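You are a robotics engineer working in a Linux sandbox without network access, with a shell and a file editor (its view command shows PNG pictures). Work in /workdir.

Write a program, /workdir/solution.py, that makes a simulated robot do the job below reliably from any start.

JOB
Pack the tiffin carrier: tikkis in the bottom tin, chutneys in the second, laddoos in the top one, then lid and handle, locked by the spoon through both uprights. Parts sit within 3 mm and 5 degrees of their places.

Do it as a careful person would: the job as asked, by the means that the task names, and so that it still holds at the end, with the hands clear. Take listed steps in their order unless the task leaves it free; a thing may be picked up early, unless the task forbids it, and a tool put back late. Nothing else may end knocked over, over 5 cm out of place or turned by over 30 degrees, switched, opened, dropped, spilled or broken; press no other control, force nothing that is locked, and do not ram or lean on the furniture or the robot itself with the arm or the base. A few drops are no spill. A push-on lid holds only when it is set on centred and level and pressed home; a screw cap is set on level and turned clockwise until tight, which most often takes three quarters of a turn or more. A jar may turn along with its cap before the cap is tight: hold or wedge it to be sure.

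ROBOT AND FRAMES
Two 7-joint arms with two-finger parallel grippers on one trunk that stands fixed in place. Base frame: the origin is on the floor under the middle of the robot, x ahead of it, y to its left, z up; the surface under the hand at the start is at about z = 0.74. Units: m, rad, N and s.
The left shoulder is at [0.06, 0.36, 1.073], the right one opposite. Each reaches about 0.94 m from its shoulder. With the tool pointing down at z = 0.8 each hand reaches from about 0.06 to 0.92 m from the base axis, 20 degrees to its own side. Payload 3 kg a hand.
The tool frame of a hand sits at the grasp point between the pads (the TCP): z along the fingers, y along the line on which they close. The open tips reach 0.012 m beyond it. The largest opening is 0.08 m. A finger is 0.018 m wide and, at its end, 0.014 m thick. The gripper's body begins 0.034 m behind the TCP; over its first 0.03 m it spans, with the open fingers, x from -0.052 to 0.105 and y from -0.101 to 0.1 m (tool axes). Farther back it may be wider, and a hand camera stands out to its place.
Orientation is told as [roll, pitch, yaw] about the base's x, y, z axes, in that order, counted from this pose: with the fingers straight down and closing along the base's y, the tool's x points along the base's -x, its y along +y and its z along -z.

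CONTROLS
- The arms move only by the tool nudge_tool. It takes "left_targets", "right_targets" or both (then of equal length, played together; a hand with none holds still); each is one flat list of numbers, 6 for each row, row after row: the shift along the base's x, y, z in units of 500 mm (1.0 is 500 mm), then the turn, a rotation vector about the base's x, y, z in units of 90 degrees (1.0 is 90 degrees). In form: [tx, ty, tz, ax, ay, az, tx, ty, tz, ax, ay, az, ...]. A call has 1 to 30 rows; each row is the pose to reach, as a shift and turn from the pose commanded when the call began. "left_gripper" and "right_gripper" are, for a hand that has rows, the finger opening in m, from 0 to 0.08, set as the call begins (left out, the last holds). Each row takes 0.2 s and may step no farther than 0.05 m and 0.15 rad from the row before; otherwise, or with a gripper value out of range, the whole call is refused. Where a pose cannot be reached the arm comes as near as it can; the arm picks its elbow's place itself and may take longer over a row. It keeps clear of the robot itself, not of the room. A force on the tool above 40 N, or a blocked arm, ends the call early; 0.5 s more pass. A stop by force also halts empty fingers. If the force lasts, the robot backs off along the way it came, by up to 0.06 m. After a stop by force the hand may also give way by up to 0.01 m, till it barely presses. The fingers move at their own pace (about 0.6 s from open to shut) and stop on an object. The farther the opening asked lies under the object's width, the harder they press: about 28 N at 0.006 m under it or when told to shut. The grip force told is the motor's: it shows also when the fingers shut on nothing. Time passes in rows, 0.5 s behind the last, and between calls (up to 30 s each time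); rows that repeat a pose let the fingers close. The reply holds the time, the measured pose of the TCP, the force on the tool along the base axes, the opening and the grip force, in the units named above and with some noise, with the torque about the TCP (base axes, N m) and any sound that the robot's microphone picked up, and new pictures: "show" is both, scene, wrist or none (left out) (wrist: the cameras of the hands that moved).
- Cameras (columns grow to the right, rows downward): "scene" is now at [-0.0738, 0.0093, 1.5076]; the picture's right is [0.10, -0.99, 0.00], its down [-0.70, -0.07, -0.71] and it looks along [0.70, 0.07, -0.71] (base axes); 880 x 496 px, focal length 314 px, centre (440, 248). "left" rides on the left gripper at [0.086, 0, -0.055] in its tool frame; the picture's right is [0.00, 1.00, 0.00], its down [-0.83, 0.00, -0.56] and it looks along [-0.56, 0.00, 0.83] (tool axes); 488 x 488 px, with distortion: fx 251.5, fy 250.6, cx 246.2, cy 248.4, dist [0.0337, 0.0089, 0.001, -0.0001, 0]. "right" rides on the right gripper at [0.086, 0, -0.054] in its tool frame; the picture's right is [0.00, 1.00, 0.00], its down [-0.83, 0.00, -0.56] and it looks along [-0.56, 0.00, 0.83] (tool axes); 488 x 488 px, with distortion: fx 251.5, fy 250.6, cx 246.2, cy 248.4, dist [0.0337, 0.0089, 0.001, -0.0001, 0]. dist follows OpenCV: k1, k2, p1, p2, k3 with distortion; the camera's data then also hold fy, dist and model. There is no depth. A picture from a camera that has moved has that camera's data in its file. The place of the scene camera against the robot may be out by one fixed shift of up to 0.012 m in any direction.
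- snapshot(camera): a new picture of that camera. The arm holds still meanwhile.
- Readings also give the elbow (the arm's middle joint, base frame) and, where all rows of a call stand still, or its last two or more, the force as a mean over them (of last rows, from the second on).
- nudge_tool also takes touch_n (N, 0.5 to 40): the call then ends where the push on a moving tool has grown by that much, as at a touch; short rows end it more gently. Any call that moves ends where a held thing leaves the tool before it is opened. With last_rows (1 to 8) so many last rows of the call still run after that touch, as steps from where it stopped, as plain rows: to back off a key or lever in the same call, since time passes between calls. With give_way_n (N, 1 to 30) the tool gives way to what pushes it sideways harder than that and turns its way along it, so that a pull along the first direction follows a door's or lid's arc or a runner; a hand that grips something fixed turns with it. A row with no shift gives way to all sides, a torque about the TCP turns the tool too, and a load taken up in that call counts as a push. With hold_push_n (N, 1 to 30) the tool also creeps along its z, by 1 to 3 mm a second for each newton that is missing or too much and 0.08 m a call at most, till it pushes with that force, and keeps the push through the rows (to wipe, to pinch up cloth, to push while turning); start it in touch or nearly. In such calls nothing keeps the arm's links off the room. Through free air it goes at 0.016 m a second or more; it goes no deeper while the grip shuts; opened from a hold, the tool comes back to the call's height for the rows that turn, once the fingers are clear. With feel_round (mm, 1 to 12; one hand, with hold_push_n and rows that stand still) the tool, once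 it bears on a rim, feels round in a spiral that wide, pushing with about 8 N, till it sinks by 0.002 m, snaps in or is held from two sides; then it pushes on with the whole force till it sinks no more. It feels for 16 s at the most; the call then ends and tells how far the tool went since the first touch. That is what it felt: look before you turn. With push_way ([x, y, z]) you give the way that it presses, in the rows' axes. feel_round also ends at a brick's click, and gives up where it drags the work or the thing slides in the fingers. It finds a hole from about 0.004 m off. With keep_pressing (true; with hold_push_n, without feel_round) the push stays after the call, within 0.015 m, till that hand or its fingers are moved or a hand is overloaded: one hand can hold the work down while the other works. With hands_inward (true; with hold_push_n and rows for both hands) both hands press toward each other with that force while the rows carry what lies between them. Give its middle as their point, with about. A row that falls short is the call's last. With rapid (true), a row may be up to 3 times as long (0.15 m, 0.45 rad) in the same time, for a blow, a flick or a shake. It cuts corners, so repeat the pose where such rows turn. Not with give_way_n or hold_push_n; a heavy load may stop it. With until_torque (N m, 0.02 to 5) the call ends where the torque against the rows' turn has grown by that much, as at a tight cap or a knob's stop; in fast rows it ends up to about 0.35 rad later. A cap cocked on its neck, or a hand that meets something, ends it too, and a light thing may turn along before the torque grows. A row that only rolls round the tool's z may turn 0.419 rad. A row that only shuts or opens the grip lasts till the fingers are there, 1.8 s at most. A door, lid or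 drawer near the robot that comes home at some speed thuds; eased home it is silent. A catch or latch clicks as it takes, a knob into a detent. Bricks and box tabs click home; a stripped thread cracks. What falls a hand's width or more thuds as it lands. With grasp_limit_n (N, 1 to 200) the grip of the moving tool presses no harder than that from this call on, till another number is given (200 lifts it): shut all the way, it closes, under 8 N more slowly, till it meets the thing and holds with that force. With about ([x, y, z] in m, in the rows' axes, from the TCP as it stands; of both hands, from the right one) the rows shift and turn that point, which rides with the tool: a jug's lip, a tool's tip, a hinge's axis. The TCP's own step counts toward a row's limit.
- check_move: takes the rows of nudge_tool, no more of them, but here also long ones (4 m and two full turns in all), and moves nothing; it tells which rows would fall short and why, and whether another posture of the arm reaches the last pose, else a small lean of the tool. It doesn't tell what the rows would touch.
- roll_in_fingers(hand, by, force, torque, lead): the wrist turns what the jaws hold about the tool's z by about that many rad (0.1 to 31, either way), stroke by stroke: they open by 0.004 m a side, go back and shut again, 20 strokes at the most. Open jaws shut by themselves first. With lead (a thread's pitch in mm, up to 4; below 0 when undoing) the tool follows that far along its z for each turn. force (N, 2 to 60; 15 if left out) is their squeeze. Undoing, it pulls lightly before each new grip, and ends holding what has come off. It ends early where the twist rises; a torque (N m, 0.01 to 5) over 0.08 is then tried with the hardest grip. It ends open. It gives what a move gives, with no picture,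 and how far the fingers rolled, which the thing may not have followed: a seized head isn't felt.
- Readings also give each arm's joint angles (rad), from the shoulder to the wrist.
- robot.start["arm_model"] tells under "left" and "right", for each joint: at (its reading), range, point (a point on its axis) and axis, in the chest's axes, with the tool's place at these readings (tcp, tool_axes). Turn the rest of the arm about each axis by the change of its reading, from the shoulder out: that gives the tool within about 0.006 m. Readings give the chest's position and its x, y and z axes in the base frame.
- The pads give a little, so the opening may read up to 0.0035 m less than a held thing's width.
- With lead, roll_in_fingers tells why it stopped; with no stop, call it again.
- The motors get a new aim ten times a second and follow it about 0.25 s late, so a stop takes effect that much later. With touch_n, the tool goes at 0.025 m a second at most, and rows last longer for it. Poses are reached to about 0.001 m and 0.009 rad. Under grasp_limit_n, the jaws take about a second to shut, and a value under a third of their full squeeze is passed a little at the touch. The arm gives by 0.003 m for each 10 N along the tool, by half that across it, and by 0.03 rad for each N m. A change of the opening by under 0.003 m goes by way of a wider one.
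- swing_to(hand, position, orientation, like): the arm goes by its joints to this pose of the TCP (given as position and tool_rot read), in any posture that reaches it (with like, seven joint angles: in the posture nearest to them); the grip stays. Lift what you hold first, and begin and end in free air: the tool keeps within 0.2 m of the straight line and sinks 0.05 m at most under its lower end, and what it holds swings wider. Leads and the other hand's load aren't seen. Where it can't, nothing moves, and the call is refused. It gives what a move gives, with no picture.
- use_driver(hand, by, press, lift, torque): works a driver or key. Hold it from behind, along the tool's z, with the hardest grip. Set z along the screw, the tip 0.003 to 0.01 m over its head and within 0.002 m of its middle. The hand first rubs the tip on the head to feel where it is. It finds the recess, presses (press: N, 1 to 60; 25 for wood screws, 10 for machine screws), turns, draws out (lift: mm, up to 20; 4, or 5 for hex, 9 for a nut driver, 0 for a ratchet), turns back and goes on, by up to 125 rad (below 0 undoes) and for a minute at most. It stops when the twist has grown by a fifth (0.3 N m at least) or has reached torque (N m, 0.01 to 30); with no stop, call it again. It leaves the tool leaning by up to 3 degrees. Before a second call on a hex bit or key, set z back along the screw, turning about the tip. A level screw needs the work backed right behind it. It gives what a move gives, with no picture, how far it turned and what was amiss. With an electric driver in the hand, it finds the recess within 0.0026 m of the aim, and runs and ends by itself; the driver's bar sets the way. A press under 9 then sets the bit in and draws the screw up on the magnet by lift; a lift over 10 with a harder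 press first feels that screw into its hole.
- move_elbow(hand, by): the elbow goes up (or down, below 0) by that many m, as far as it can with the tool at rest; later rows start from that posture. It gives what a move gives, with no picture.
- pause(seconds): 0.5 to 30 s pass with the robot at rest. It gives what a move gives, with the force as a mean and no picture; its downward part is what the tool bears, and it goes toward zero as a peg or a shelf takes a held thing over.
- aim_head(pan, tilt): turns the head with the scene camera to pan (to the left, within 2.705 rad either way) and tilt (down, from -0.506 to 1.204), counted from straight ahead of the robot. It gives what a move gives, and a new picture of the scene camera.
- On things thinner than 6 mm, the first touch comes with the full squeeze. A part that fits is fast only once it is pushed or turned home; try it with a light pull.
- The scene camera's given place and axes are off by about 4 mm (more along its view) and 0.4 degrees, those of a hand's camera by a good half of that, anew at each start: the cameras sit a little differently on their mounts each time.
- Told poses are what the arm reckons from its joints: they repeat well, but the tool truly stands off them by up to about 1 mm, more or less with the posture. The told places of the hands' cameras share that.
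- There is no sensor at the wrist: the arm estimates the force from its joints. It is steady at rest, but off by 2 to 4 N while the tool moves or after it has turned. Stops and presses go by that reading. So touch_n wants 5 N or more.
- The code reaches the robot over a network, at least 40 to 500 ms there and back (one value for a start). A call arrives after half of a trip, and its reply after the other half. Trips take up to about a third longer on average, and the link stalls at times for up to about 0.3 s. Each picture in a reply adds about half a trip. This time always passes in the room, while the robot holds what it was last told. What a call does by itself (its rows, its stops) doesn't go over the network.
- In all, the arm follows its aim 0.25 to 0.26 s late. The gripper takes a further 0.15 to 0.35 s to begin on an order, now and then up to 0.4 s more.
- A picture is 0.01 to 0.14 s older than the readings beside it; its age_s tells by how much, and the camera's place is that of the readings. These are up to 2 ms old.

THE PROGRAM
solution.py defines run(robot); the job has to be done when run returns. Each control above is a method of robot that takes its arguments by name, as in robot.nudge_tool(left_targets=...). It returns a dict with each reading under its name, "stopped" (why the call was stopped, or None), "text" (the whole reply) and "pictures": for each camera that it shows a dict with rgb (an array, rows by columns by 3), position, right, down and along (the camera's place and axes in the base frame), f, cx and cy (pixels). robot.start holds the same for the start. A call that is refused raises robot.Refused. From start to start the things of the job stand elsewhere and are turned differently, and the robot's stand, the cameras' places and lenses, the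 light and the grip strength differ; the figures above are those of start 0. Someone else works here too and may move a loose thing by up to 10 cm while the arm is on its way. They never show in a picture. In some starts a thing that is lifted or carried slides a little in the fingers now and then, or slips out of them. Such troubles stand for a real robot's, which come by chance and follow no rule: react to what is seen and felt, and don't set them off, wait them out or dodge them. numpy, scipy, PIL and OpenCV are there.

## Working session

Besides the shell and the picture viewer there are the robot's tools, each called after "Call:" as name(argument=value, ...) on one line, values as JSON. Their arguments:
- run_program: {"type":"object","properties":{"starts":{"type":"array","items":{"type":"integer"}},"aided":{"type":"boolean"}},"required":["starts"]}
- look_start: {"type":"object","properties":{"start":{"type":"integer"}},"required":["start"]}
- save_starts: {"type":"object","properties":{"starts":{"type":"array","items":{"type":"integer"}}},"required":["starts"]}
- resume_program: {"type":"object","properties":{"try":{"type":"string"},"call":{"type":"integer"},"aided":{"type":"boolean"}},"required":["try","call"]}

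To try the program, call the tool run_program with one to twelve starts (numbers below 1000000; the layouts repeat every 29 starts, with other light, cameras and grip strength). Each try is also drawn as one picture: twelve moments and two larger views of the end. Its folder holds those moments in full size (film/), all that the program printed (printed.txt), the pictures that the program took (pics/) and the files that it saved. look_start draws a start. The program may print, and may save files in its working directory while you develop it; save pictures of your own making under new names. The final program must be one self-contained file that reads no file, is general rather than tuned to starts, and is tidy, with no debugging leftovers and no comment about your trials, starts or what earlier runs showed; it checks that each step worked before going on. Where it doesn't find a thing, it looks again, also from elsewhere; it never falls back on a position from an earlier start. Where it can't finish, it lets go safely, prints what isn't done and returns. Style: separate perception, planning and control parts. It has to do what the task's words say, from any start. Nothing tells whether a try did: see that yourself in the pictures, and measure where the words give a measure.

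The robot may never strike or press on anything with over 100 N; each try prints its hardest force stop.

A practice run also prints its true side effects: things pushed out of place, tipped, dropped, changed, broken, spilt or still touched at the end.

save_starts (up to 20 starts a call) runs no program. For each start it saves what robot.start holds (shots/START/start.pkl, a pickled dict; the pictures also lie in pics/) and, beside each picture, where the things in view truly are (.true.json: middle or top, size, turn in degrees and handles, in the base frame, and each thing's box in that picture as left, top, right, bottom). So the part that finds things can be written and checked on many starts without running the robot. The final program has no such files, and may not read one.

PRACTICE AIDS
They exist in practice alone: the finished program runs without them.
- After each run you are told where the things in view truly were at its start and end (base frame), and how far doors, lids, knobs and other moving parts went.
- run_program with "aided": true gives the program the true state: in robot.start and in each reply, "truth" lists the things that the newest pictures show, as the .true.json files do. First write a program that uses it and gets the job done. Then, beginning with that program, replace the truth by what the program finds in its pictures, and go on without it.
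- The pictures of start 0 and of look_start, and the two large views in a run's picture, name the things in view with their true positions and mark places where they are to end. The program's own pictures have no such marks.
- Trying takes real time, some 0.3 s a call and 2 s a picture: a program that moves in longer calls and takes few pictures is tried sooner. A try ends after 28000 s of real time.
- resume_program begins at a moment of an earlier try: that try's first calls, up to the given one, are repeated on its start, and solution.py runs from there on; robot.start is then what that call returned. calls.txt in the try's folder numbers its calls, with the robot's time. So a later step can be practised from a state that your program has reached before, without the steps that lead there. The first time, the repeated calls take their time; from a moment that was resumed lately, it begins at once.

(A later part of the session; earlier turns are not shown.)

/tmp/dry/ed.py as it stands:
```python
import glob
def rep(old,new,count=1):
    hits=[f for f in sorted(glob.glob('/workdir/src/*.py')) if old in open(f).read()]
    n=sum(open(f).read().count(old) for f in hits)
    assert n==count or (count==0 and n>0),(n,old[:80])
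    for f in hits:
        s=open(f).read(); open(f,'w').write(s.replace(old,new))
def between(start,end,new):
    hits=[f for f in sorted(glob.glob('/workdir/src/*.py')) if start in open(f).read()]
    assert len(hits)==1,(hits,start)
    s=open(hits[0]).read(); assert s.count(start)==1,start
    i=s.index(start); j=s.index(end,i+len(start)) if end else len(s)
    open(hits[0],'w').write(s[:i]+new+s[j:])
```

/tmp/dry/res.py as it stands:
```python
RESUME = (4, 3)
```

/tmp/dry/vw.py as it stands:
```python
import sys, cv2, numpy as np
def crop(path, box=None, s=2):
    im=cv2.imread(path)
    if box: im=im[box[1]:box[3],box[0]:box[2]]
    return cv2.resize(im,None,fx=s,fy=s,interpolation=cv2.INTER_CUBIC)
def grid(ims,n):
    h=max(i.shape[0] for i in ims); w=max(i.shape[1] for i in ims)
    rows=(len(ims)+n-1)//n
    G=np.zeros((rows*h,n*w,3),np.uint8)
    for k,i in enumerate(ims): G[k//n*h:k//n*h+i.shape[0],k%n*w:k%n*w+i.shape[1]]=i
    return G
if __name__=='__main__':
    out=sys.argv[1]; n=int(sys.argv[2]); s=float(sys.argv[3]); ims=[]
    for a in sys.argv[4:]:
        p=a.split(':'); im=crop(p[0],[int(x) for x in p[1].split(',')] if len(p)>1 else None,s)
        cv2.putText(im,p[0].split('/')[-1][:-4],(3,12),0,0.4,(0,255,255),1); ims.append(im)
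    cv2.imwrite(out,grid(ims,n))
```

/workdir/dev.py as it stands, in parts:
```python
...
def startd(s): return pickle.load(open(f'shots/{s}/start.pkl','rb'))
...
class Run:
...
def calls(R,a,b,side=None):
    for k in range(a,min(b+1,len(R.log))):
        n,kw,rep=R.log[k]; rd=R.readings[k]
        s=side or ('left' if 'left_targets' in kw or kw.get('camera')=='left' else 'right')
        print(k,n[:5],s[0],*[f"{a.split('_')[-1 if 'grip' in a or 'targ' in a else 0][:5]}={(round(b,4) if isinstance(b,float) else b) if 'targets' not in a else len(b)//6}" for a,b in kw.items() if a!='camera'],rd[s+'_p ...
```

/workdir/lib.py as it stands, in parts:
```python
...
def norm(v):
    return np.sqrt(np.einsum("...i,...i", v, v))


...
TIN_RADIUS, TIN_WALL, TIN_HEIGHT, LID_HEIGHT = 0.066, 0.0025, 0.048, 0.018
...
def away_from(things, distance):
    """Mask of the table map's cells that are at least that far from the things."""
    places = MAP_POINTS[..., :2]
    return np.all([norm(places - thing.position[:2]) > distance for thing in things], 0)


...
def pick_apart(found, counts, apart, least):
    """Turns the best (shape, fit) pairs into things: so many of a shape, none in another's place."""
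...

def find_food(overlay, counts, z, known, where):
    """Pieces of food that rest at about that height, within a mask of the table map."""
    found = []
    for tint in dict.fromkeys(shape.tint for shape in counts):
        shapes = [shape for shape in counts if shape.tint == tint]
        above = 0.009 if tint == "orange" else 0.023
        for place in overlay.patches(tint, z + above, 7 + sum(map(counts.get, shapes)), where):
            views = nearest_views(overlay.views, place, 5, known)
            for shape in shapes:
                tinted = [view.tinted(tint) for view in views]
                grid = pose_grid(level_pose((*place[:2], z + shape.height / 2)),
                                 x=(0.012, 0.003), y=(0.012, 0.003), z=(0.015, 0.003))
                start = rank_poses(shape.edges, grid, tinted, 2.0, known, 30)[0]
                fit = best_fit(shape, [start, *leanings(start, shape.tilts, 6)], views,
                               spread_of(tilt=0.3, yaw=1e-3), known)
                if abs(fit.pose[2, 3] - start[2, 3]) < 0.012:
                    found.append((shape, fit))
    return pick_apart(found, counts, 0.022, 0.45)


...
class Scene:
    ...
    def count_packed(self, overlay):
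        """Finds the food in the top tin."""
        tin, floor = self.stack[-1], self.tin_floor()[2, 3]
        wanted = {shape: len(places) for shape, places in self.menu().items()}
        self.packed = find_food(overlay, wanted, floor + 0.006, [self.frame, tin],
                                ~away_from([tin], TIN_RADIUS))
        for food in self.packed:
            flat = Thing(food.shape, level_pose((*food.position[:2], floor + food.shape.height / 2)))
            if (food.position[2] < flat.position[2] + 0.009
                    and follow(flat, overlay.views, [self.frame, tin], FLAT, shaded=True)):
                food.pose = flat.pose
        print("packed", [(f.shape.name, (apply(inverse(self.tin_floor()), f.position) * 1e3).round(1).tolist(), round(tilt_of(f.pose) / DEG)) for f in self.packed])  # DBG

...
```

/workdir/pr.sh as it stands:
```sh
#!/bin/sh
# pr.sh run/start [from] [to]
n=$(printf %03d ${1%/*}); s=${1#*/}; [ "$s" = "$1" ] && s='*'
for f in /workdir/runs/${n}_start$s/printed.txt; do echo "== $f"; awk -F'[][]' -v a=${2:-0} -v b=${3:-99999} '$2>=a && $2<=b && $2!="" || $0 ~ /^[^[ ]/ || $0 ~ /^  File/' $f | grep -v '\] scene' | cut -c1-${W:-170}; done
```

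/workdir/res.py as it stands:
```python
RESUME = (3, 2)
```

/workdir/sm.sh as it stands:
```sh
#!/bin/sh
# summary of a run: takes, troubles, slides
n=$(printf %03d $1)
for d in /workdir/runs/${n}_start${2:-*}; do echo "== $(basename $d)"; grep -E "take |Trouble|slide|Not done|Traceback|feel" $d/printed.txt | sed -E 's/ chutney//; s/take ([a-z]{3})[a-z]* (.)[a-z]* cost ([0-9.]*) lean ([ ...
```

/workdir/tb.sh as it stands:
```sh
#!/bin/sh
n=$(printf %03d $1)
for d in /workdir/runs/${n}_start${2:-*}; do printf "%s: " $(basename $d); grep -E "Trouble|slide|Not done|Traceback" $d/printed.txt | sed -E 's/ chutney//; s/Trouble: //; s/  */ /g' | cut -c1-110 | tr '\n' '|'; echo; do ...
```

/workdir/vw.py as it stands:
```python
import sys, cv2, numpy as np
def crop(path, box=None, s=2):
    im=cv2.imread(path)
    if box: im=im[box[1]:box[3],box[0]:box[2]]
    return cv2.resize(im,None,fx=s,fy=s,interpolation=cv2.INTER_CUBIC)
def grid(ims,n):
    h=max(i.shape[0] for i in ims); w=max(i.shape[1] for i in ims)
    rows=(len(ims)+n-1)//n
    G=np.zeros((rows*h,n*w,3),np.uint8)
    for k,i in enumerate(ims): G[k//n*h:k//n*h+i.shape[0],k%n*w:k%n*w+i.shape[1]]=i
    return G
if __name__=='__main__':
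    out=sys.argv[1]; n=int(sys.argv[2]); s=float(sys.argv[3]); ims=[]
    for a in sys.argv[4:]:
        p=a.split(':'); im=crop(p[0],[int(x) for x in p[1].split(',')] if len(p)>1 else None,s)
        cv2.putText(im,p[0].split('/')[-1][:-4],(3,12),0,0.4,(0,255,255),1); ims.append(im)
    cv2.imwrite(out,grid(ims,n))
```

Call:
resume_program(try="023_start8", call=376, aided=true)

```text
start 8: the program ran to its end; ended at 1305 s after 282 calls; force stops 0; side effects: none; picture: runs/026_start8/film.png
truly, at the start (base frame, m): tiffin frame middle [0.622, 0.227, 0.824], turned 12.0 degrees; tiffin tin middle [0.614, 0.418, 0.776], turned -91.0 degrees; tiffin tin middle [0.589, 0.602, 0.776], turned 12.0 degrees; tiffin tin middle [0.779, 0.415, 0.776], turned -91.0 degrees; shallow tiffin lid middle [0.789, 0.601, 0.761], turned 41.0 degrees; fried tikki middle [0.573, 0.094, 0.76], turned -17.0 degrees; laddoo middle [0.637, 0.05, 0.768], turned -28.0 degrees; fried tikki middle [0.57, 0.019, 0.76], turned -90.0 degrees; laddoo middle [0.658, -0.028, 0.768], turned 115.0 degrees; fried tikki middle [0.545, -0.103, 0.755], turned -15.0 degrees; laddoo middle [0.668, -0.098, 0.768], turned -90.0 degrees; fried tikki middle [0.59, -0.194, 0.76], turned 56.0 degrees; laddoo middle [0.668, -0.174, 0.768], turned -90.0 degrees; mint chutney middle [0.763, 0.069, 0.768], turned -176.0 degrees; tamarind chutney middle [0.859, 0.1, 0.768], turned 3.0 degrees; carrying handle middle [0.75, -0.105, 0.787], turned -90.0 degrees
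truly, at the end (base frame, m): tiffin frame middle [0.64, 0.204, 0.824], turned 90.0 degrees; tiffin tin middle [0.641, 0.204, 0.851], turned -140.0 degrees; tiffin tin middle [0.641, 0.204, 0.767], turned -85.0 degrees; tiffin tin middle [0.641, 0.203, 0.809], turned -170.0 degrees; shallow tiffin lid middle [0.641, 0.203, 0.878], turned 16.0 degrees; carrying handle middle [0.641, 0.204, 0.91], turned -90.0 degrees; locking spoon middle [0.64, 0.181, 0.889], turned -90.0 degrees; food board middle [0.715, -0.06, 0.752], turned -90.0 degrees
1.    1.6  -9.8   8.9] 0.65 619
[271] seated? spoon [-14.    1.1   1. ] 0.6
[280] follow handle [ 0.2  0.  -0.1  0.3 -2.2  1.3] 0.68 867
[280] follow frame [-0.9 -0.1  0.3 -1.   0.1 -0.8] 0.47 348
[280] on stack spoon [ 0.4  0.9 -0.  -1.4 -1.8 15.6] 0.69 622
[281] The carrier is packed and locked.
```

```bash
cd /workdir && ./sm.sh 26; cat > lf.py <<'E'
"""lf.py RUN name [ymax]: true track of a food"""
from dev import *
import sys
R=Run(sys.argv[1]); last=[]
for k in range(int(sys.argv[3]),min(int(sys.argv[4]),len(R.log))):
    T=[(t['centre'],t['tilt']) for t in R.log[k][2].get('truth') or [] if sys.argv[2] in t['name']]
    for o in T:
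        if not any(norm(np.subtract(o[0],l[0]))<0.002 and abs(o[1]-l[1])<4 for l in last): print(k,o); last.append(o)
E
python3 lf.py 26 laddoo 0 200; python3 fd.py 26/8
```

```text
== 026_start8
[28] lad r c19.8 l110|[43] lad r c13.6 l81 d1|[55] Trouble: the right arm fell 0.027 m short|[87] lad r c8.1 l63|[104] lad l c4.1 l45|[120] lad l c6.1 l18 d9|[140] lid l c0.0|[164] han r c1.3 l15|[186] spo r c2.2 l8|[194] Trouble: the right arm was stopped in row 11 (right hand): the held thing left the tool; the commanded pose is now the measured one|[223] spo r c4.4|[239] spo r c0.2|
0 ([0.619, 0.227, 0.846], 0)
0 ([0.606, 0.091, 0.769], 123)
0 ([0.618, 0.181, 0.846], 0)
0 ([0.665, 0.228, 0.846], 0)
34 ([0.606, 0.091, 0.798], 120)
36 ([0.594, 0.0, 0.807], 120)
38 ([0.594, 0.0, 0.768], 120)
48 ([0.594, 0.002, 0.769], 122)
49 ([0.595, 0.002, 0.798], 122)
51 ([0.595, 0.001, 0.894], 122)
52 ([0.591, -0.022, 0.851], 82)
53 ([0.593, -0.042, 0.855], 18)
55 ([0.593, -0.041, 0.841], 18)
92 ([0.596, 0.003, 0.769], 122)
95 ([0.595, 0.0, 0.812], 66)
97 ([0.594, 0.0, 0.771], 66)
98 ([0.598, -0.001, 0.769], 71)
111 ([0.598, 0.0, 0.799], 71)
113 ([0.595, 0.001, 0.81], 3)
115 ([0.595, 0.001, 0.77], 3)
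116 ([0.594, 0.0, 0.768], 0)
126 ([0.594, 0.001, 0.799], 0)
128 ([0.666, 0.18, 0.952], 0)
130 ([0.666, 0.18, 0.912], 0)
131 ([0.665, 0.18, 0.857], 0)
132 ([0.665, 0.179, 0.846], 0)
26/8 lad 0:23,22 | lad 0:-23,23 | lad 0:24,-24 | lad 132:-25,-24
```

```bash
cd /workdir && python3 - <<'E'
from ed import *
rep("def find_food(overlay, counts, z, known, where):","def find_food(overlay, counts, z, known, where, least=0.58):")
rep("return pick_apart(found, counts, 0.022, 0.45)","return pick_apart(found, counts, 0.022, least)")
rep('''                                ~away_from([tin], TIN_RADIUS))
''','''                                ~away_from([tin], TIN_RADIUS), least=0.45)
''')
E
./build.sh rec.py res.py; python3 - <<'E'
from dev import *
R=Run('26/8'); calls(R,49,57,'right')
for k in range(50,57): print(R.readings[k]['right_joint angles'], R.log[k][2]['text'][:0])
print([j['range'] for j in startd(1)['arm_model']['right']['joints']])
print(R.log[53][2]['text'][:400])
E
```

```text
49 nudge r targe=5 [0.5931, 0.0036, 0.8028] [0.015, -0.679, -0.761] w 0.0342 10.5 F [-0.6, 0.2, -2.4]  
50 snaps r [0.5931, 0.0036, 0.8028] [0.015, -0.679, -0.761] w 0.0342 10.5 F [-0.6, 0.2, -2.4]  
51 nudge r targe=5 [0.5931, 0.0034, 0.8989] [0.015, -0.677, -0.761] w 0.0342 10.3 F [-0.8, -0.2, -3.5]  
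52 nudge r targe=19 [0.5914, -0.0206, 0.8566] [-0.035, 0.009, 1.383] w 0.0341 10.5 F [2.0, 0.9, -1.8]  
53 nudge r targe=19 [0.589, -0.0436, 0.8565] [-0.255, 1.145, -3.055] w 0.0341 10.0 F [0.8, 1.1, -0.5]  
54 nudge r targe=5 [0.5902, -0.0439, 0.856] [-0.26, 1.145, -3.047] w 0.0341 10.0 F [0.9, 1.6, -0.2]  
55 nudge r targe=5 [0.5887, -0.042, 0.8421] [-0.239, 1.15, -3.031] w 0.0341 11.0 F [1.1, 2.2, 0.0]  
56 pause r secon=1.0 [0.5888, -0.042, 0.8421] [-0.239, 1.15, -3.03] w 0.0341 10.9 F [1.3, 2.1, 0.2]  
57 nudge r targe=21 [0.5911, -0.0199, 0.8556] [-0.035, 0.018, 1.372] w 0.0341 10.0 F [0.6, 0.8, -0.7]  
[1.44, 0.927, -0.785, 1.873, -0.145, 0.559, 1.766] 
[1.524, 0.74, -0.888, 1.916, -0.201, 0.681, 1.707] 
[0.433, 0.532, 0.147, 1.92, -0.166, 0.681, -0.696] 
[0.398, 0.454, 0.164, 2.218, -2.845, 0.714, -0.106] 
[0.171, 0.483, 0.379, 2.224, -2.859, 0.737, -0.204] 
[0.237, 0.51, 0.321, 2.217, -2.857, 0.766, -0.187] 
[0.237, 0.51, 0.321, 2.217, -2.857, 0.766, -0.188] Traceback (most recent call last):
  File "<stdin>", line 4, in <module>
KeyError: 'joints'
```

Call:
run_program(starts=[14,15,16,17,18,19], aided=true)

```text
start 14: the program ran to its end; ended at 800 s after 404 calls; force stops 0; side effects: none; picture: runs/027_start14/film.png
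truly, at the start (base frame, m): tiffin frame middle [0.665, 0.171, 0.824], turned -158.0 degrees; tiffin tin middle [0.641, 0.368, 0.776], turned -91.0 degrees; tiffin tin middle [0.605, 0.534, 0.776], turned 105.0 degrees; tiffin tin middle [0.86, 0.353, 0.776], turned -178.0 degrees; shallow tiffin lid middle [0.87, 0.554, 0.761], turned 107.0 degrees; fried tikki middle [0.62, -0.017, 0.76], turned -90.0 degrees; laddoo middle [0.693, -0.017, 0.768], turned -90.0 degrees; fried tikki middle [0.615, -0.083, 0.76], turned -119.0 degrees; laddoo middle [0.693, -0.093, 0.768], turned -90.0 degrees; fried tikki middle [0.621, -0.169, 0.76], turned 10.0 degrees; laddoo middle [0.688, -0.182, 0.768], turned -165.0 degrees; fried tikki middle [0.621, -0.245, 0.76], turned 60.0 degrees; laddoo middle [0.694, -0.245, 0.768], turned -90.0 degrees; mint chutney middle [0.779, -0.047, 0.768], turned -12.0 degrees; tamarind chutney middle [0.853, 0.11, 0.756], turned 70.0 degrees; carrying handle middle [0.776, -0.175, 0.787], turned -90.0 degrees
truly, at the end (base frame, m): tiffin frame middle [0.613, 0.121, 0.824], turned -90.0 degrees; tiffin tin middle [0.615, 0.121, 0.767], turned -180.0 degrees; tiffin tin middle [0.615, 0.122, 0.809], turned 14.0 degrees; tiffin tin middle [0.614, 0.121, 0.851], turned 178.0 degrees; shallow tiffin lid middle [0.614, 0.12, 0.878], turned 115.0 degrees; carrying handle middle [0.614, 0.122, 0.91], turned -90.0 degrees; locking spoon middle [0.614, 0.097, 0.889], turned -91.0 degrees; food board middle [0.74, -0.131, 0.752], turned -90.0 degrees
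0.7 -14.8  -3.2] 0.68 575
[394] seated? spoon [-13.8  -0.3   0.8] 0.8
[403] follow handle [ 0.1 -0.1  0.1 -0.3 -1.6 -1.2] 0.63 913
[403] follow frame [-0.2 -1.  -0.6  1.1 -0.2  9.3] 0.45 339
[403] on stack spoon [  0.5  -0.1  -0.5   0.7   6.4 -20. ] 0.64 590
[404] The carrier is packed and locked.

start 15: the program ran to its end; ended at 1003 s after 478 calls; force stops 0; side effects: none; picture: runs/027_start15/film.png
truly, at the start (base frame, m): tiffin frame middle [0.735, 0.22, 0.824], turned -90.0 degrees; tiffin tin middle [0.634, 0.394, 0.776], turned -86.0 degrees; tiffin tin middle [0.624, 0.611, 0.776], turned -162.0 degrees; tiffin tin middle [0.799, 0.406, 0.776], turned -86.0 degrees; shallow tiffin lid middle [0.818, 0.591, 0.761], turned 143.0 degrees; fried tikki middle [0.65, 0.116, 0.756], turned -84.0 degrees; laddoo middle [0.668, 0.054, 0.768], turned -90.0 degrees; fried tikki middle [0.606, 0.012, 0.76], turned -69.0 degrees; laddoo middle [0.668, -0.022, 0.768], turned -90.0 degrees; fried tikki middle [0.595, -0.098, 0.76], turned 10.0 degrees; laddoo middle [0.668, -0.098, 0.768], turned -90.0 degrees; fried tikki middle [0.6, -0.206, 0.76], turned -52.0 degrees; laddoo middle [0.668, -0.174, 0.768], turned -90.0 degrees; mint chutney middle [0.754, 0.102, 0.768], turned -159.0 degrees; tamarind chutney middle [0.867, 0.135, 0.756], turned -69.0 degrees; carrying handle middle [0.75, -0.105, 0.787], turned -90.0 degrees
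truly, at the end (base frame, m): tiffin frame middle [0.639, 0.192, 0.824], turned -91.0 degrees; tiffin tin middle [0.641, 0.192, 0.851], turned -125.0 degrees; tiffin tin middle [0.641, 0.192, 0.767], turned 101.0 degrees; tiffin tin middle [0.641, 0.192, 0.809], turned -161.0 degrees; shallow tiffin lid middle [0.64, 0.192, 0.878], turned 148.0 degrees; carrying handle middle [0.639, 0.192, 0.91], turned -91.0 degrees; locking spoon middle [0.638, 0.168, 0.889], turned -91.0 degrees; food board middle [0.715, -0.06, 0.752], turned -90.0 degrees
0.7   1.    3.5 -10. ] 0.65 611
[468] seated? spoon [-12.6  -0.3  -0.7] 0.2
[477] follow handle [ 0.2 -0.2 -0.4 -1.1  2.   0.4] 0.67 853
[477] follow frame [-0.9  0.5 -0.4 -0.6  0.1 -1. ] 0.52 346
[477] on stack spoon [-0.6 -1.  -3.8  0.  27.6 -3.7] 0.62 506
[478] The carrier is packed and locked.

start 16: the program ran to its end; ended at 933 s after 429 calls; force stops 0; side effects: none; picture: runs/027_start16/film.png
truly, at the start (base frame, m): tiffin frame middle [0.723, 0.127, 0.824], turned -90.0 degrees; tiffin tin middle [0.603, 0.315, 0.776], turned 166.0 degrees; tiffin tin middle [0.654, 0.502, 0.776], turned 88.0 degrees; tiffin tin middle [0.802, 0.325, 0.776], turned -90.0 degrees; shallow tiffin lid middle [0.857, 0.553, 0.761], turned 167.0 degrees; fried tikki middle [0.569, -0.041, 0.76], turned -151.0 degrees; laddoo middle [0.642, -0.057, 0.768], turned -77.0 degrees; fried tikki middle [0.589, -0.142, 0.76], turned 77.0 degrees; laddoo middle [0.674, -0.134, 0.768], turned -91.0 degrees; fried tikki middle [0.599, -0.209, 0.76], turned 9.0 degrees; laddoo middle [0.661, -0.201, 0.768], turned 172.0 degrees; fried tikki middle [0.604, -0.313, 0.76], turned 140.0 degrees; laddoo middle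 [0.693, -0.276, 0.768], turned -81.0 degrees; mint chutney middle [0.755, -0.046, 0.768], turned -91.0 degrees; tamarind chutney middle [0.865, -0.021, 0.768], turned 38.0 degrees; carrying handle middle [0.754, -0.219, 0.787], turned -91.0 degrees
truly, at the end (base frame, m): tiffin frame middle [0.61, 0.085, 0.824], turned -90.0 degrees; tiffin tin middle [0.611, 0.086, 0.851], turned 121.0 degrees; tiffin tin middle [0.61, 0.086, 0.767], turned 4.0 degrees; tiffin tin middle [0.61, 0.086, 0.809], turned -161.0 degrees; shallow tiffin lid middle [0.611, 0.085, 0.878], turned 174.0 degrees; carrying handle middle [0.61, 0.085, 0.91], turned -90.0 degrees; locking spoon middle [0.61, 0.062, 0.889], turned -90.0 degrees; food board middle [0.72, -0.174, 0.752], turned -91.0 degrees
1.   -0.4 -16.9  11.2] 0.67 593
[419] seated? spoon [-13.   -0.2   1. ] 1.0
[428] follow handle [-0.3 -0.2  0.2  0.4 -0.5  0.5] 0.64 920
[428] follow frame [ 0.  -0.1 -0.4  0.7 -0.3  9.5] 0.49 335
[428] on stack spoon [ 0.7  0.4 -0.4  0.1  4.1  2. ] 0.67 599
[429] The carrier is packed and locked.

start 17: the program ran to its end; ended at 858 s after 438 calls; force stops 0; side effects: none; picture: runs/027_start17/film.png
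truly, at the start (base frame, m): tiffin frame middle [0.606, 0.223, 0.824], turned 164.0 degrees; tiffin tin middle [0.62, 0.437, 0.776], turned -97.0 degrees; tiffin tin middle [0.644, 0.649, 0.776], turned 18.0 degrees; tiffin tin middle [0.784, 0.416, 0.776], turned -97.0 degrees; shallow tiffin lid middle [0.833, 0.577, 0.761], turned 75.0 degrees; fried tikki middle [0.544, 0.089, 0.748], turned 2.0 degrees; laddoo middle [0.69, 0.059, 0.768], turned -92.0 degrees; fried tikki middle [0.607, 0.019, 0.76], turned 133.0 degrees; laddoo middle [0.677, -0.051, 0.768], turned -127.0 degrees; fried tikki middle [0.597, -0.103, 0.76], turned 8.0 degrees; laddoo middle [0.67, -0.105, 0.768], turned -92.0 degrees; fried tikki middle [0.55, -0.184, 0.758], turned 118.0 degrees; laddoo middle [0.668, -0.181, 0.768], turned -92.0 degrees; mint chutney middle [0.769, 0.04, 0.768], turned -7.0 degrees; tamarind chutney middle [0.869, 0.068, 0.768], turned 148.0 degrees; carrying handle middle [0.752, -0.115, 0.787], turned -92.0 degrees
truly, at the end (base frame, m): tiffin frame middle [0.633, 0.185, 0.824], turned -93.0 degrees; tiffin tin middle [0.633, 0.186, 0.851], turned -157.0 degrees; tiffin tin middle [0.634, 0.186, 0.767], turned -85.0 degrees; tiffin tin middle [0.634, 0.186, 0.809], turned -178.0 degrees; shallow tiffin lid middle [0.633, 0.185, 0.878], turned 99.0 degrees; carrying handle middle [0.633, 0.186, 0.91], turned -93.0 degrees; locking spoon middle [0.632, 0.162, 0.889], turned -94.0 degrees; food board middle [0.719, -0.069, 0.752], turned -92.0 degrees
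 0.9  -1.1 -15.8   5. ] 0.67 596
[428] seated? spoon [-13.7  -1.    0.9] 0.9
[437] follow handle [ 0.4  0.2 -0.2  2.   0.3  1.4] 0.64 859
[437] follow frame [-1.4 -0.3 -0.1 -0.9  0.1 -4. ] 0.44 338
[437] on stack spoon [ 0.  -1.1 -0.8  0.7  3.7  6.2] 0.7 592
[438] The carrier is packed and locked.

start 18: the program ran to its end; ended at 1131 s after 505 calls; force stops 0; side effects: none; picture: runs/027_start18/film.png
truly, at the start (base frame, m): tiffin frame middle [0.817, 0.118, 0.824], turned -74.0 degrees; tiffin tin middle [0.625, 0.31, 0.776], turned -90.0 degrees; tiffin tin middle [0.625, 0.475, 0.776], turned -90.0 degrees; tiffin tin middle [0.79, 0.311, 0.776], turned -90.0 degrees; shallow tiffin lid middle [0.791, 0.571, 0.758], turned -10.0 degrees; fried tikki middle [0.576, 0.013, 0.757], turned -117.0 degrees; laddoo middle [0.638, 0.082, 0.758], turned -133.0 degrees; fried tikki middle [0.558, -0.088, 0.76], turned 36.0 degrees; laddoo middle [0.668, -0.122, 0.768], turned -90.0 degrees; fried tikki middle [0.55, -0.19, 0.757], turned -6.0 degrees; laddoo middle [0.641, -0.187, 0.768], turned 169.0 degrees; fried tikki middle [0.546, -0.263, 0.756], turned 157.0 degrees; laddoo middle [0.668, -0.274, 0.768], turned -90.0 degrees; mint chutney middle [0.747, -0.032, 0.768], turned -90.0 degrees; tamarind chutney middle [0.829, -0.032, 0.768], turned -90.0 degrees; carrying handle middle [0.75, -0.205, 0.787], turned -90.0 degrees
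truly, at the end (base frame, m): tiffin frame middle [0.608, 0.114, 0.824], turned -90.0 degrees; tiffin tin middle [0.608, 0.115, 0.809], turned -133.0 degrees; tiffin tin middle [0.608, 0.115, 0.851], turned -169.0 degrees; tiffin tin middle [0.608, 0.114, 0.767], turned -160.0 degrees; shallow tiffin lid middle [0.607, 0.116, 0.878], turned -37.0 degrees; carrying handle middle [0.608, 0.114, 0.91], turned -90.0 degrees; locking spoon middle [0.608, 0.091, 0.889], turned -90.0 degrees; food board middle [0.715, -0.16, 0.752], turned -90.0 degrees; tin board middle [0.707, 0.393, 0.746], turned -90.0 degrees
1.    0.2 -17.1   4.7] 0.66 569
[495] seated? spoon [-13.1  -0.4   1. ] 1.0
[504] follow handle [ 0.6  0.1 -0.4 -0.3 -0.7 -0.5] 0.61 903
[504] follow frame [-1.5 -0.2 -0.5  0.2  0.  -2.3] 0.48 332
[504] on stack spoon [ 0.9 -0.7 -0.9  0.6  3.3  6. ] 0.61 604
[505] The carrier is packed and locked.

start 19: the program ran to its end; ended at 878 s after 468 calls; force stops 0; side effects: none; picture: runs/027_start19/film.png
truly, at the start (base frame, m): tiffin frame middle [0.619, 0.182, 0.824], turned 82.0 degrees; tiffin tin middle [0.632, 0.358, 0.776], turned -90.0 degrees; tiffin tin middle [0.605, 0.603, 0.775], turned -158.0 degrees; tiffin tin middle [0.797, 0.358, 0.776], turned -90.0 degrees; shallow tiffin lid middle [0.853, 0.557, 0.761], turned 145.0 degrees; fried tikki middle [0.637, 0.048, 0.76], turned 55.0 degrees; laddoo middle [0.703, 0.005, 0.768], turned -89.0 degrees; fried tikki middle [0.632, -0.072, 0.76], turned -39.0 degrees; laddoo middle [0.705, -0.071, 0.768], turned -89.0 degrees; fried tikki middle [0.598, -0.148, 0.76], turned -143.0 degrees; laddoo middle [0.706, -0.147, 0.768], turned -89.0 degrees; fried tikki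 middle [0.605, -0.228, 0.76], turned 141.0 degrees; laddoo middle [0.708, -0.223, 0.768], turned -89.0 degrees; mint chutney middle [0.811, 0.012, 0.768], turned 27.0 degrees; tamarind chutney middle [0.797, 0.132, 0.756], turned -101.0 degrees; carrying handle middle [0.789, -0.152, 0.787], turned -89.0 degrees
truly, at the end (base frame, m): tiffin frame middle [0.621, 0.188, 0.824], turned 82.0 degrees; tiffin tin middle [0.622, 0.188, 0.851], turned -109.0 degrees; tiffin tin middle [0.623, 0.188, 0.767], turned 99.0 degrees; tiffin tin middle [0.623, 0.188, 0.809], turned -170.0 degrees; shallow tiffin lid middle [0.621, 0.187, 0.878], turned 146.0 degrees; carrying handle middle [0.622, 0.187, 0.91], turned -98.0 degrees; locking spoon middle [0.618, 0.164, 0.889], turned -98.0 degrees; food board middle [0.753, -0.108, 0.752], turned -89.0 degrees
1.1   0.5 -17.3   4.9] 0.67 535
[458] seated? spoon [-13.9  -0.7   1.1] 1.0
[467] follow handle [-0.2 -0.1  0.2  0.6 -0.3  0.4] 0.72 841
[467] follow frame [-0.5  0.9  0.2 -1.   0.3  0.8] 0.48 340
[467] on stack spoon [-0.2  0.8  0.2 -0.2 -1.7 15.4] 0.66 618
[468] The carrier is packed and locked.
```

```bash
cd /workdir; ./tb.sh 27; python3 fd.py 27/14 27/15 27/16 27/17 27/18 27/19; ./pr.sh 27/15 466 480
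```

```text
027_start14: 
027_start15: [255] the left arm was stopped in row 5 (left hand): the held thing left the tool; the commanded pose is now t|[323] the left arm was stopped in row 7 (left hand): the held thing left the tool; the commanded pose is now t|
027_start16: [34] the frame is not where it was|
027_start17: 
027_start18: [198] the tin is not where it was|
027_start19: [49] the tikki is not where it was|[393] the spoon does not go into the hole|
27/14 tik 75:25,24 | tik 91:-25,24 > 92:-25,24 | tik 107:24,-23 | tik 121:-25,-24 | min 166:-30,-1 | tam 199:29,-1 | lad 244:23,22 | lad 259:-24,-23 > 260:-24,-23 | lad 276:23,-23 | lad 291:-23,24
27/15 tik 90:-25,-24 | tik 108:24,-24 | tik 123:-25,23 | tik 138:24,24 | min 182:-30,0 | tam 198:29,1 | lad 242:-24,24 t4 > 243:-23,24 | lad 296:23,-23 | lad 312:-24,-22 > 313:-24,-22 | lad 364:25,25
27/16 tik 106:24,23 | tik 123:-23,24 | tik 138:24,-25 | tik 152:-25,-24 | min 196:-29,0 | tam 226:29,-1 | lad 272:23,-24 | lad 286:-23,-23 | lad 300:22,23 > 301:22,23 | lad 317:-23,22
27/17 tik 92:-24,24 | tik 110:24,24 | tik 124:25,-25 | tik 156:-24,-23 | min 201:-30,-1 | tam 231:29,2 | lad 275:-25,24 > 276:-25,24 | lad 294:22,-23 > 295:22,-23 | lad 309:-24,-24 > 310:-24,-24 | lad 325:24,24 > 326:24,24
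27/18 tik 104:-24,25 | tik 135:-25,-22 | tik 166:24,24 | tik 241:23,-24 | min 286:-29,2 | tam 302:29,1 | lad 347:24,25 > 414:23,24 | lad 361:-23,-22 | lad 375:23,-23 > 376:23,-23 | lad 391:-23,24 > 392:-23,24
27/19 tik 86:24,25 > 377:25,27 | tik 103:-24,-24 | tik 118:-24,23 | tik 132:24,-24 | min 179:30,-0 | tam 194:-29,-1 | lad 237:-23,-24 > 238:-23,-24 | lad 251:23,-24 > 377:23,-23 | lad 270:-24,22 > 271:-24,23 | lad 285:22,23 > 286:23,23
== /workdir/runs/027_start15/printed.txt
[468] follow handle [ 0.2  0.3 -0.2  3.   1.6  1.6] 0.7 851
[468] follow frame [-1.   0.3 -0.3 -0.8  0.1 -2.1] 0.51 346
[468] on stack spoon [-12.6  -0.3  -0.7   1.    3.5 -10. ] 0.65 611
[468] seated? spoon [-12.6  -0.3  -0.7] 0.2
[477] follow handle [ 0.2 -0.2 -0.4 -1.1  2.   0.4] 0.67 853
[477] follow frame [-0.9  0.5 -0.4 -0.6  0.1 -1. ] 0.52 346
[477] on stack spoon [-0.6 -1.  -3.8  0.  27.6 -3.7] 0.62 506
[478] The carrier is packed and locked.
```

Call:
run_program(starts=[20,21,22,23,24,25], aided=true)

```text
start 20: the program ran to its end; ended at 838 s after 396 calls; force stops 0; side effects: none; picture: runs/028_start20/film.png
truly, at the start (base frame, m): tiffin frame middle [0.78, 0.065, 0.824], turned 20.0 degrees; tiffin tin middle [0.614, 0.265, 0.776], turned -92.0 degrees; tiffin tin middle [0.601, 0.486, 0.776], turned 62.0 degrees; tiffin tin middle [0.779, 0.26, 0.776], turned -92.0 degrees; shallow tiffin lid middle [0.828, 0.503, 0.76], turned 44.0 degrees; fried tikki middle [0.57, -0.04, 0.756], turned -24.0 degrees; laddoo middle [0.664, -0.106, 0.768], turned -94.0 degrees; fried tikki middle [0.559, -0.177, 0.76], turned -95.0 degrees; laddoo middle [0.635, -0.19, 0.768], turned -169.0 degrees; fried tikki middle [0.581, -0.254, 0.76], turned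 6.0 degrees; laddoo middle [0.654, -0.258, 0.768], turned -94.0 degrees; fried tikki middle [0.576, -0.329, 0.76], turned 56.0 degrees; laddoo middle [0.649, -0.334, 0.768], turned -94.0 degrees; mint chutney middle [0.743, -0.097, 0.768], turned -94.0 degrees; tamarind chutney middle [0.829, -0.088, 0.768], turned 103.0 degrees; carrying handle middle [0.735, -0.27, 0.787], turned -94.0 degrees
truly, at the end (base frame, m): tiffin frame middle [0.598, 0.089, 0.824], turned -90.0 degrees; tiffin tin middle [0.598, 0.09, 0.851], turned -102.0 degrees; tiffin tin middle [0.598, 0.09, 0.767], turned -22.0 degrees; tiffin tin middle [0.599, 0.09, 0.809], turned -159.0 degrees; shallow tiffin lid middle [0.597, 0.09, 0.878], turned 47.0 degrees; carrying handle middle [0.598, 0.089, 0.91], turned -90.0 degrees; locking spoon middle [0.598, 0.065, 0.889], turned -90.0 degrees; food board middle [0.703, -0.223, 0.752], turned -94.0 degrees; tin board middle [0.699, 0.345, 0.746], turned -92.0 degrees
0.    0.9  -8.3  -4.6] 0.69 601
[386] seated? spoon [-14.   -0.1  -0. ] 0.5
[395] follow handle [-0.  -0.2  0.3  2.1 -0.4  1.1] 0.64 918
[395] follow frame [-0.4 -0.  -0.3  1.1 -0.2  3.6] 0.44 334
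[395] on stack spoon [ 1.   0.  -0.3  1.2  4.2 -6.9] 0.66 606
[396] The carrier is packed and locked.

start 21: the program ran to its end; ended at 991 s after 473 calls; force stops 0; side effects: none; picture: runs/028_start21/film.png
truly, at the start (base frame, m): tiffin frame middle [0.832, 0.174, 0.824], turned 159.0 degrees; tiffin tin middle [0.635, 0.365, 0.776], turned -91.0 degrees; tiffin tin middle [0.647, 0.57, 0.776], turned -11.0 degrees; tiffin tin middle [0.8, 0.361, 0.776], turned -91.0 degrees; shallow tiffin lid middle [0.863, 0.599, 0.761], turned 22.0 degrees; fried tikki middle [0.595, 0.118, 0.748], turned 159.0 degrees; laddoo middle [0.67, 0.031, 0.768], turned 94.0 degrees; fried tikki middle [0.535, -0.077, 0.754], turned -111.0 degrees; laddoo middle [0.663, -0.077, 0.768], turned -88.0 degrees; fried tikki middle [0.593, -0.156, 0.76], turned 12.0 degrees; laddoo middle [0.666, -0.153, 0.768], turned -88.0 degrees; fried tikki middle [0.596, -0.232, 0.76], turned 62.0 degrees; laddoo middle [0.669, -0.229, 0.768], turned -88.0 degrees; mint chutney middle [0.739, 0.015, 0.768], turned -88.0 degrees; tamarind chutney middle [0.877, 0.016, 0.764], turned 148.0 degrees; carrying handle middle [0.748, -0.157, 0.787], turned -88.0 degrees
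truly, at the end (base frame, m): tiffin frame middle [0.615, 0.136, 0.824], turned -90.0 degrees; tiffin tin middle [0.616, 0.136, 0.851], turned -131.0 degrees; tiffin tin middle [0.617, 0.136, 0.809], turned -105.0 degrees; tiffin tin middle [0.616, 0.136, 0.767], turned -163.0 degrees; shallow tiffin lid middle [0.615, 0.135, 0.878], turned 8.0 degrees; carrying handle middle [0.616, 0.136, 0.91], turned -90.0 degrees; locking spoon middle [0.615, 0.112, 0.889], turned -90.0 degrees; food board middle [0.711, -0.114, 0.752], turned -88.0 degrees
0.   -0.3  -3.   -2.6] 0.62 604
[463] seated? spoon [-11.9  -0.3  -0. ] 0.2
[472] follow handle [-0.2  0.3  0.3 -4.8  1.2 -5.4] 0.56 909
[472] follow frame [-0.8 -0.5 -0.2  0.1  0.1 -3.4] 0.51 331
[472] on stack spoon [-0.9 -1.3 -3.8  2.  25.9  2.5] 0.59 403
[473] The carrier is packed and locked.

start 22: the program ran to its end; ended at 1157 s after 510 calls; force stops 0; side effects: none; picture: runs/028_start22/film.png
truly, at the start (base frame, m): tiffin frame middle [0.803, 0.12, 0.824], turned -143.0 degrees; tiffin tin middle [0.639, 0.322, 0.776], turned -91.0 degrees; tiffin tin middle [0.614, 0.532, 0.776], turned 161.0 degrees; tiffin tin middle [0.804, 0.32, 0.776], turned -91.0 degrees; shallow tiffin lid middle [0.827, 0.504, 0.761], turned -55.0 degrees; fried tikki middle [0.579, 0.065, 0.748], turned -64.0 degrees; laddoo middle [0.679, -0.067, 0.768], turned 126.0 degrees; fried tikki middle [0.596, -0.128, 0.76], turned -42.0 degrees; laddoo middle [0.669, -0.131, 0.768], turned -92.0 degrees; fried tikki middle [0.592, -0.204, 0.76], turned 8.0 degrees; laddoo middle [0.665, -0.207, 0.768], turned -92.0 degrees; fried tikki middle [0.553, -0.268, 0.76], turned 85.0 degrees; laddoo middle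 [0.662, -0.283, 0.768], turned -92.0 degrees; mint chutney middle [0.751, -0.081, 0.768], turned 114.0 degrees; tamarind chutney middle [0.833, -0.047, 0.768], turned -92.0 degrees; carrying handle middle [0.747, -0.217, 0.787], turned -92.0 degrees
truly, at the end (base frame, m): tiffin frame middle [0.609, 0.087, 0.824], turned -90.0 degrees; tiffin tin middle [0.61, 0.087, 0.851], turned -130.0 degrees; tiffin tin middle [0.61, 0.087, 0.767], turned 73.0 degrees; tiffin tin middle [0.61, 0.087, 0.809], turned -157.0 degrees; shallow tiffin lid middle [0.61, 0.087, 0.878], turned -57.0 degrees; carrying handle middle [0.61, 0.087, 0.91], turned -90.0 degrees; locking spoon middle [0.61, 0.064, 0.889], turned -90.0 degrees; food board middle [0.714, -0.171, 0.752], turned -92.0 degrees
9.9   2.3] 0.65 550
[498] seated? spoon [-13.2  -1.    0.2] 0.6
[509] follow handle [  1.1  -0.2   0.6  -1.8 -11.4  -6.9] 0.58 914
[509] follow frame [-0.8 -0.9 -0.3  0.2 -0.1 13.4] 0.41 331
[509] on stack spoon [  1.5  -0.3  -0.4  -1.3   9.8 -11.7] 0.64 530
[510] The carrier is packed and locked.

start 23: the program ran to its end; ended at 942 s after 441 calls; force stops 0; side effects: none; picture: runs/028_start23/film.png
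truly, at the start (base frame, m): tiffin frame middle [0.738, 0.039, 0.824], turned 84.0 degrees; tiffin tin middle [0.606, 0.215, 0.776], turned -90.0 degrees; tiffin tin middle [0.607, 0.38, 0.776], turned -90.0 degrees; tiffin tin middle [0.771, 0.214, 0.776], turned -90.0 degrees; shallow tiffin lid middle [0.792, 0.444, 0.761], turned -96.0 degrees; fried tikki middle [0.595, -0.146, 0.76], turned -90.0 degrees; laddoo middle [0.668, -0.146, 0.768], turned -90.0 degrees; fried tikki middle [0.563, -0.226, 0.76], turned 96.0 degrees; laddoo middle [0.668, -0.222, 0.768], turned -90.0 degrees; fried tikki middle [0.542, -0.303, 0.755], turned 4.0 degrees; laddoo middle [0.668, -0.298, 0.768], turned -90.0 degrees; fried tikki middle [0.569, -0.38, 0.76], turned 50.0 degrees; laddoo middle [0.674, -0.362, 0.768], turned -19.0 degrees; mint chutney middle [0.752, -0.176, 0.768], turned 148.0 degrees; tamarind chutney middle [0.852, -0.085, 0.765], turned -178.0 degrees; carrying handle middle [0.75, -0.305, 0.787], turned -90.0 degrees
truly, at the end (base frame, m): tiffin frame middle [0.659, -0.001, 0.824], turned 90.0 degrees; tiffin tin middle [0.66, -0.001, 0.767], turned -148.0 degrees; tiffin tin middle [0.66, 0.0, 0.851], turned -156.0 degrees; tiffin tin middle [0.661, 0.0, 0.809], turned -150.0 degrees; shallow tiffin lid middle [0.66, 0.0, 0.878], turned -136.0 degrees; carrying handle middle [0.659, 0.0, 0.91], turned -89.0 degrees; locking spoon middle [0.659, -0.024, 0.889], turned -90.0 degrees; tin board middle [0.689, 0.297, 0.746], turned -90.0 degrees; food board middle [0.715, -0.26, 0.752], turned -90.0 degrees
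 0.7   1.1 -15.8  10.2] 0.73 590
[431] seated? spoon [-13.9   0.3   0.7] 0.9
[440] follow handle [ 0.2  0.1 -0.3 -1.7  1.2 -0.6] 0.68 914
[440] follow frame [-0.2 -0.9 -0.5  0.6 -0.   0.6] 0.5 331
[440] on stack spoon [ 0.7  0.4 -0.9  2.7  6.3  3.2] 0.74 572
[441] The carrier is packed and locked.

start 24: the program ran to its end; ended at 815 s after 402 calls; force stops 0; side effects: none; picture: runs/028_start24/film.png
truly, at the start (base frame, m): tiffin frame middle [0.747, 0.128, 0.824], turned -107.0 degrees; tiffin tin middle [0.636, 0.331, 0.776], turned -85.0 degrees; tiffin tin middle [0.605, 0.545, 0.776], turned -29.0 degrees; tiffin tin middle [0.8, 0.344, 0.776], turned -85.0 degrees; shallow tiffin lid middle [0.804, 0.601, 0.759], turned 145.0 degrees; fried tikki middle [0.612, 0.069, 0.748], turned -40.0 degrees; laddoo middle [0.662, -0.031, 0.768], turned -145.0 degrees; fried tikki middle [0.593, -0.134, 0.76], turned -63.0 degrees; laddoo middle [0.661, -0.146, 0.768], turned -83.0 degrees; fried tikki middle [0.598, -0.23, 0.76], turned 17.0 degrees; laddoo middle [0.662, -0.197, 0.768], turned 106.0 degrees; fried tikki middle [0.571, -0.308, 0.76], turned -146.0 degrees; laddoo middle [0.679, -0.297, 0.768], turned -83.0 degrees; mint chutney middle [0.726, -0.023, 0.768], turned 98.0 degrees; tamarind chutney middle [0.83, -0.038, 0.768], turned -171.0 degrees; carrying handle middle [0.753, -0.218, 0.787], turned -83.0 degrees
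truly, at the end (base frame, m): tiffin frame middle [0.615, 0.064, 0.824], turned -90.0 degrees; tiffin tin middle [0.615, 0.064, 0.851], turned -148.0 degrees; tiffin tin middle [0.616, 0.065, 0.767], turned -118.0 degrees; tiffin tin middle [0.615, 0.064, 0.809], turned -154.0 degrees; shallow tiffin lid middle [0.615, 0.065, 0.878], turned 139.0 degrees; carrying handle middle [0.616, 0.065, 0.91], turned -90.0 degrees; locking spoon middle [0.615, 0.041, 0.889], turned -89.0 degrees; food board middle [0.712, -0.178, 0.752], turned -83.0 degrees
1.1  -0.4  -3.4  -3.7] 0.66 593
[392] seated? spoon [-13.3   0.6  -1.1] 0.2
[401] follow handle [-0.1  0.   0.4 -0.9 -4.2 -0. ] 0.58 913
[401] follow frame [-0.4 -0.5 -0.5  0.7 -0.1 -0.6] 0.41 335
[401] on stack spoon [ 0.8  1.3 -1.4  0.1 13.2  3.4] 0.66 517
[402] The carrier is packed and locked.

start 25: the program ran to its end; ended at 1041 s after 457 calls; force stops 0; side effects: none; picture: runs/028_start25/film.png
truly, at the start (base frame, m): tiffin frame middle [0.615, 0.131, 0.824], turned -174.0 degrees; tiffin tin middle [0.61, 0.312, 0.776], turned -92.0 degrees; tiffin tin middle [0.607, 0.495, 0.776], turned -82.0 degrees; tiffin tin middle [0.775, 0.306, 0.776], turned -92.0 degrees; shallow tiffin lid middle [0.782, 0.471, 0.761], turned -92.0 degrees; fried tikki middle [0.578, 0.013, 0.757], turned 177.0 degrees; laddoo middle [0.667, 0.034, 0.757], turned 169.0 degrees; fried tikki middle [0.562, -0.105, 0.76], turned -7.0 degrees; laddoo middle [0.668, -0.122, 0.768], turned -90.0 degrees; fried tikki middle [0.589, -0.178, 0.76], turned -141.0 degrees; laddoo middle [0.668, -0.198, 0.768], turned -90.0 degrees; fried tikki middle [0.595, -0.274, 0.76], turned 60.0 degrees; laddoo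 middle [0.674, -0.258, 0.768], turned -109.0 degrees; mint chutney middle [0.778, -0.004, 0.768], turned -75.0 degrees; tamarind chutney middle [0.856, -0.022, 0.768], turned -166.0 degrees; carrying handle middle [0.75, -0.205, 0.787], turned -90.0 degrees
truly, at the end (base frame, m): tiffin frame middle [0.615, 0.134, 0.824], turned -90.0 degrees; tiffin tin middle [0.615, 0.134, 0.851], turned -113.0 degrees; tiffin tin middle [0.615, 0.133, 0.809], turned -167.0 degrees; tiffin tin middle [0.615, 0.134, 0.767], turned -162.0 degrees; shallow tiffin lid middle [0.614, 0.134, 0.878], turned -135.0 degrees; carrying handle middle [0.615, 0.134, 0.91], turned -90.0 degrees; locking spoon middle [0.615, 0.11, 0.889], turned -90.0 degrees; food board middle [0.715, -0.16, 0.752], turned -90.0 degrees; tin board middle [0.696, 0.391, 0.746], turned -92.0 degrees
-0.7   0.5  -4.1  -2.2] 0.67 599
[447] seated? spoon [-13.8  -1.1  -0.7] 0.2
[456] follow handle [-0.1 -0.1  0.1  0.4  4.5  1.5] 0.6 909
[456] follow frame [-1.  -0.  -0.4 -0.   0.  -3.2] 0.42 337
[456] on stack spoon [ 0.   0.3 -0.4  0.2  1.3 14.4] 0.64 606
[457] The carrier is packed and locked.
```

```bash
cd /workdir; ./tb.sh 28; python3 fd.py 28/20 28/21 28/22 28/23 28/24 28/25 | sed -E 's/ > [0-9]*:/>/g; s/ [0-9]*:/ /g'; ./pr.sh 27/19 355 395 | grep -v follow
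```

```text
028_start20: 
028_start21: [211] the left arm was stopped in row 8 (left hand): the held thing left the tool; the commanded pose is now t|
028_start22: [81] the right arm was stopped in row 5 (right hand): the held thing left the tool; the commanded pose is now |[238] the right arm was stopped in row 5 (right hand): the held thing left the tool; the commanded pose is now|[475] the spoon is not seated|
028_start23: 
028_start24: 
028_start25: [34] the frame is not where it was|
28/20 tik -24,25 | tik 23,23 | tik 24,-24 | tik -24,-24 | min -26,0 | tam 29,1 | lad 23,24>23,24 | lad 23,-23>23,-23 | lad -23,-23>-23,-24 | lad -23,23
28/21 tik -24,23 | tik 24,24 | tik -24,-24 | tik 25,-24 | min -30,-1 | tam 29,0 | lad 23,24>23,24 | lad -23,-23>-22,-24 | lad 24,-24>24,-24 | lad -24,24
28/22 tik 25,23 | tik -24,-25 | tik 24,-24 | tik -24,23 | min -28,-3 | tam 30,0 | lad -23,-24>-23,-24 | lad 23,23 | lad 24,-24>24,-24 | lad -23,23
28/23 tik -23,-25 | tik 24,24 | tik 24,-24>24,-24 | tik -24,24 | min 21,0>28,1 | tam -29,0 | lad 22,24 | lad -24,23 | lad -23,-24>-23,-24 | lad 24,-24
28/24 tik 25,24 | tik -24,-24 | tik -25,23 | tik 25,-23 | min -29,0 | tam 30,1 | lad 23,24 | lad 24,-22 | lad -23,23 | lad -25,-25
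28/25 tik 25,23 | tik -24,23 | tik -26,-24 | tik 24,-24 | min -30,0 | tam 29,1 | lad -23,-23>-23,-23 | lad 22,23>23,23 | lad -24,23 | lad 24,-24>23,-24
== /workdir/runs/027_start19/printed.txt
[356] take spoon right cost 0.7 lean 15 raised 0.0 drop 0.0
[361] width 0.0074 21.1
[368] in hand spoon [ 1.1 -0.3 -0.  -0.3 -8.4  2.9] 0.48 398
[368] tip [-94.2   1.1   1.9] [-1.4 -1.   2.1]
[370] in hand spoon [-0.7 -0.   0.4 -0.  14.6 -0. ] 0.43 189
[370] tip [-77.6  -1.2  -2.4] [-0.1  0.8 -1.5]
[373] in hand spoon [-0.2 -0.  -0.  -0.  -1.1  0. ] 0.4 191
[373] tip [-66.9   0.2   0.1] [-0.4 -0.2 -0.4]
[375] in hand spoon [ 0.4  0.   0.2  0.  11.   0. ] 0.41 166
[375] tip [61.8 -0.5 -2. ] [ 0.   0.  -0.8]
[378] in hand spoon [-1.  -0.   0.2 -0.1 -4.7 -0. ] 0.43 199
[378] tip [70.3 -0.7 -0.5] [-0.1 -4.2  0.2]
[380] in hand spoon [-0.1 -0.  -0.1 -0.  -2.   0. ] 0.36 197
[380] tip [65.1  0.4  1.3] [ 0.5 -1.1  0.9]
[383] in hand spoon [-0.1  0.   0.5  0.  -5.  -0. ] 0.41 199
[383] tip [70.3  1.3 -1.5] [-1.4 -3.6 -0.8]
[385] in hand spoon [-0.1 -0.  -0.1 -0.  -7.7  0. ] 0.37 196
[385] tip [65.4  1.6  1.8] [ 0.3 -0.3 -3.3]
[388] in hand spoon [-0.4 -0.   0.3  0.   7.1 -0. ] 0.42 199
[388] tip [69.6 -1.3 -1.8] [-0.1 -3.6  0.2]
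[390] in hand spoon [ 0.1  0.  -0.4 -0.  -9.1  0. ] 0.36 196
[390] tip [66.3  1.2  2.3] [0.1 1.7 0.2]
[393] in hand spoon [0.4 0.  0.2 0.  4.  0. ] 0.43 199
[393] tip [69.6 -0.4 -1.2] [-0.3 -4.2 -1.4]
[393] Trouble: the spoon does not go into the hole
```

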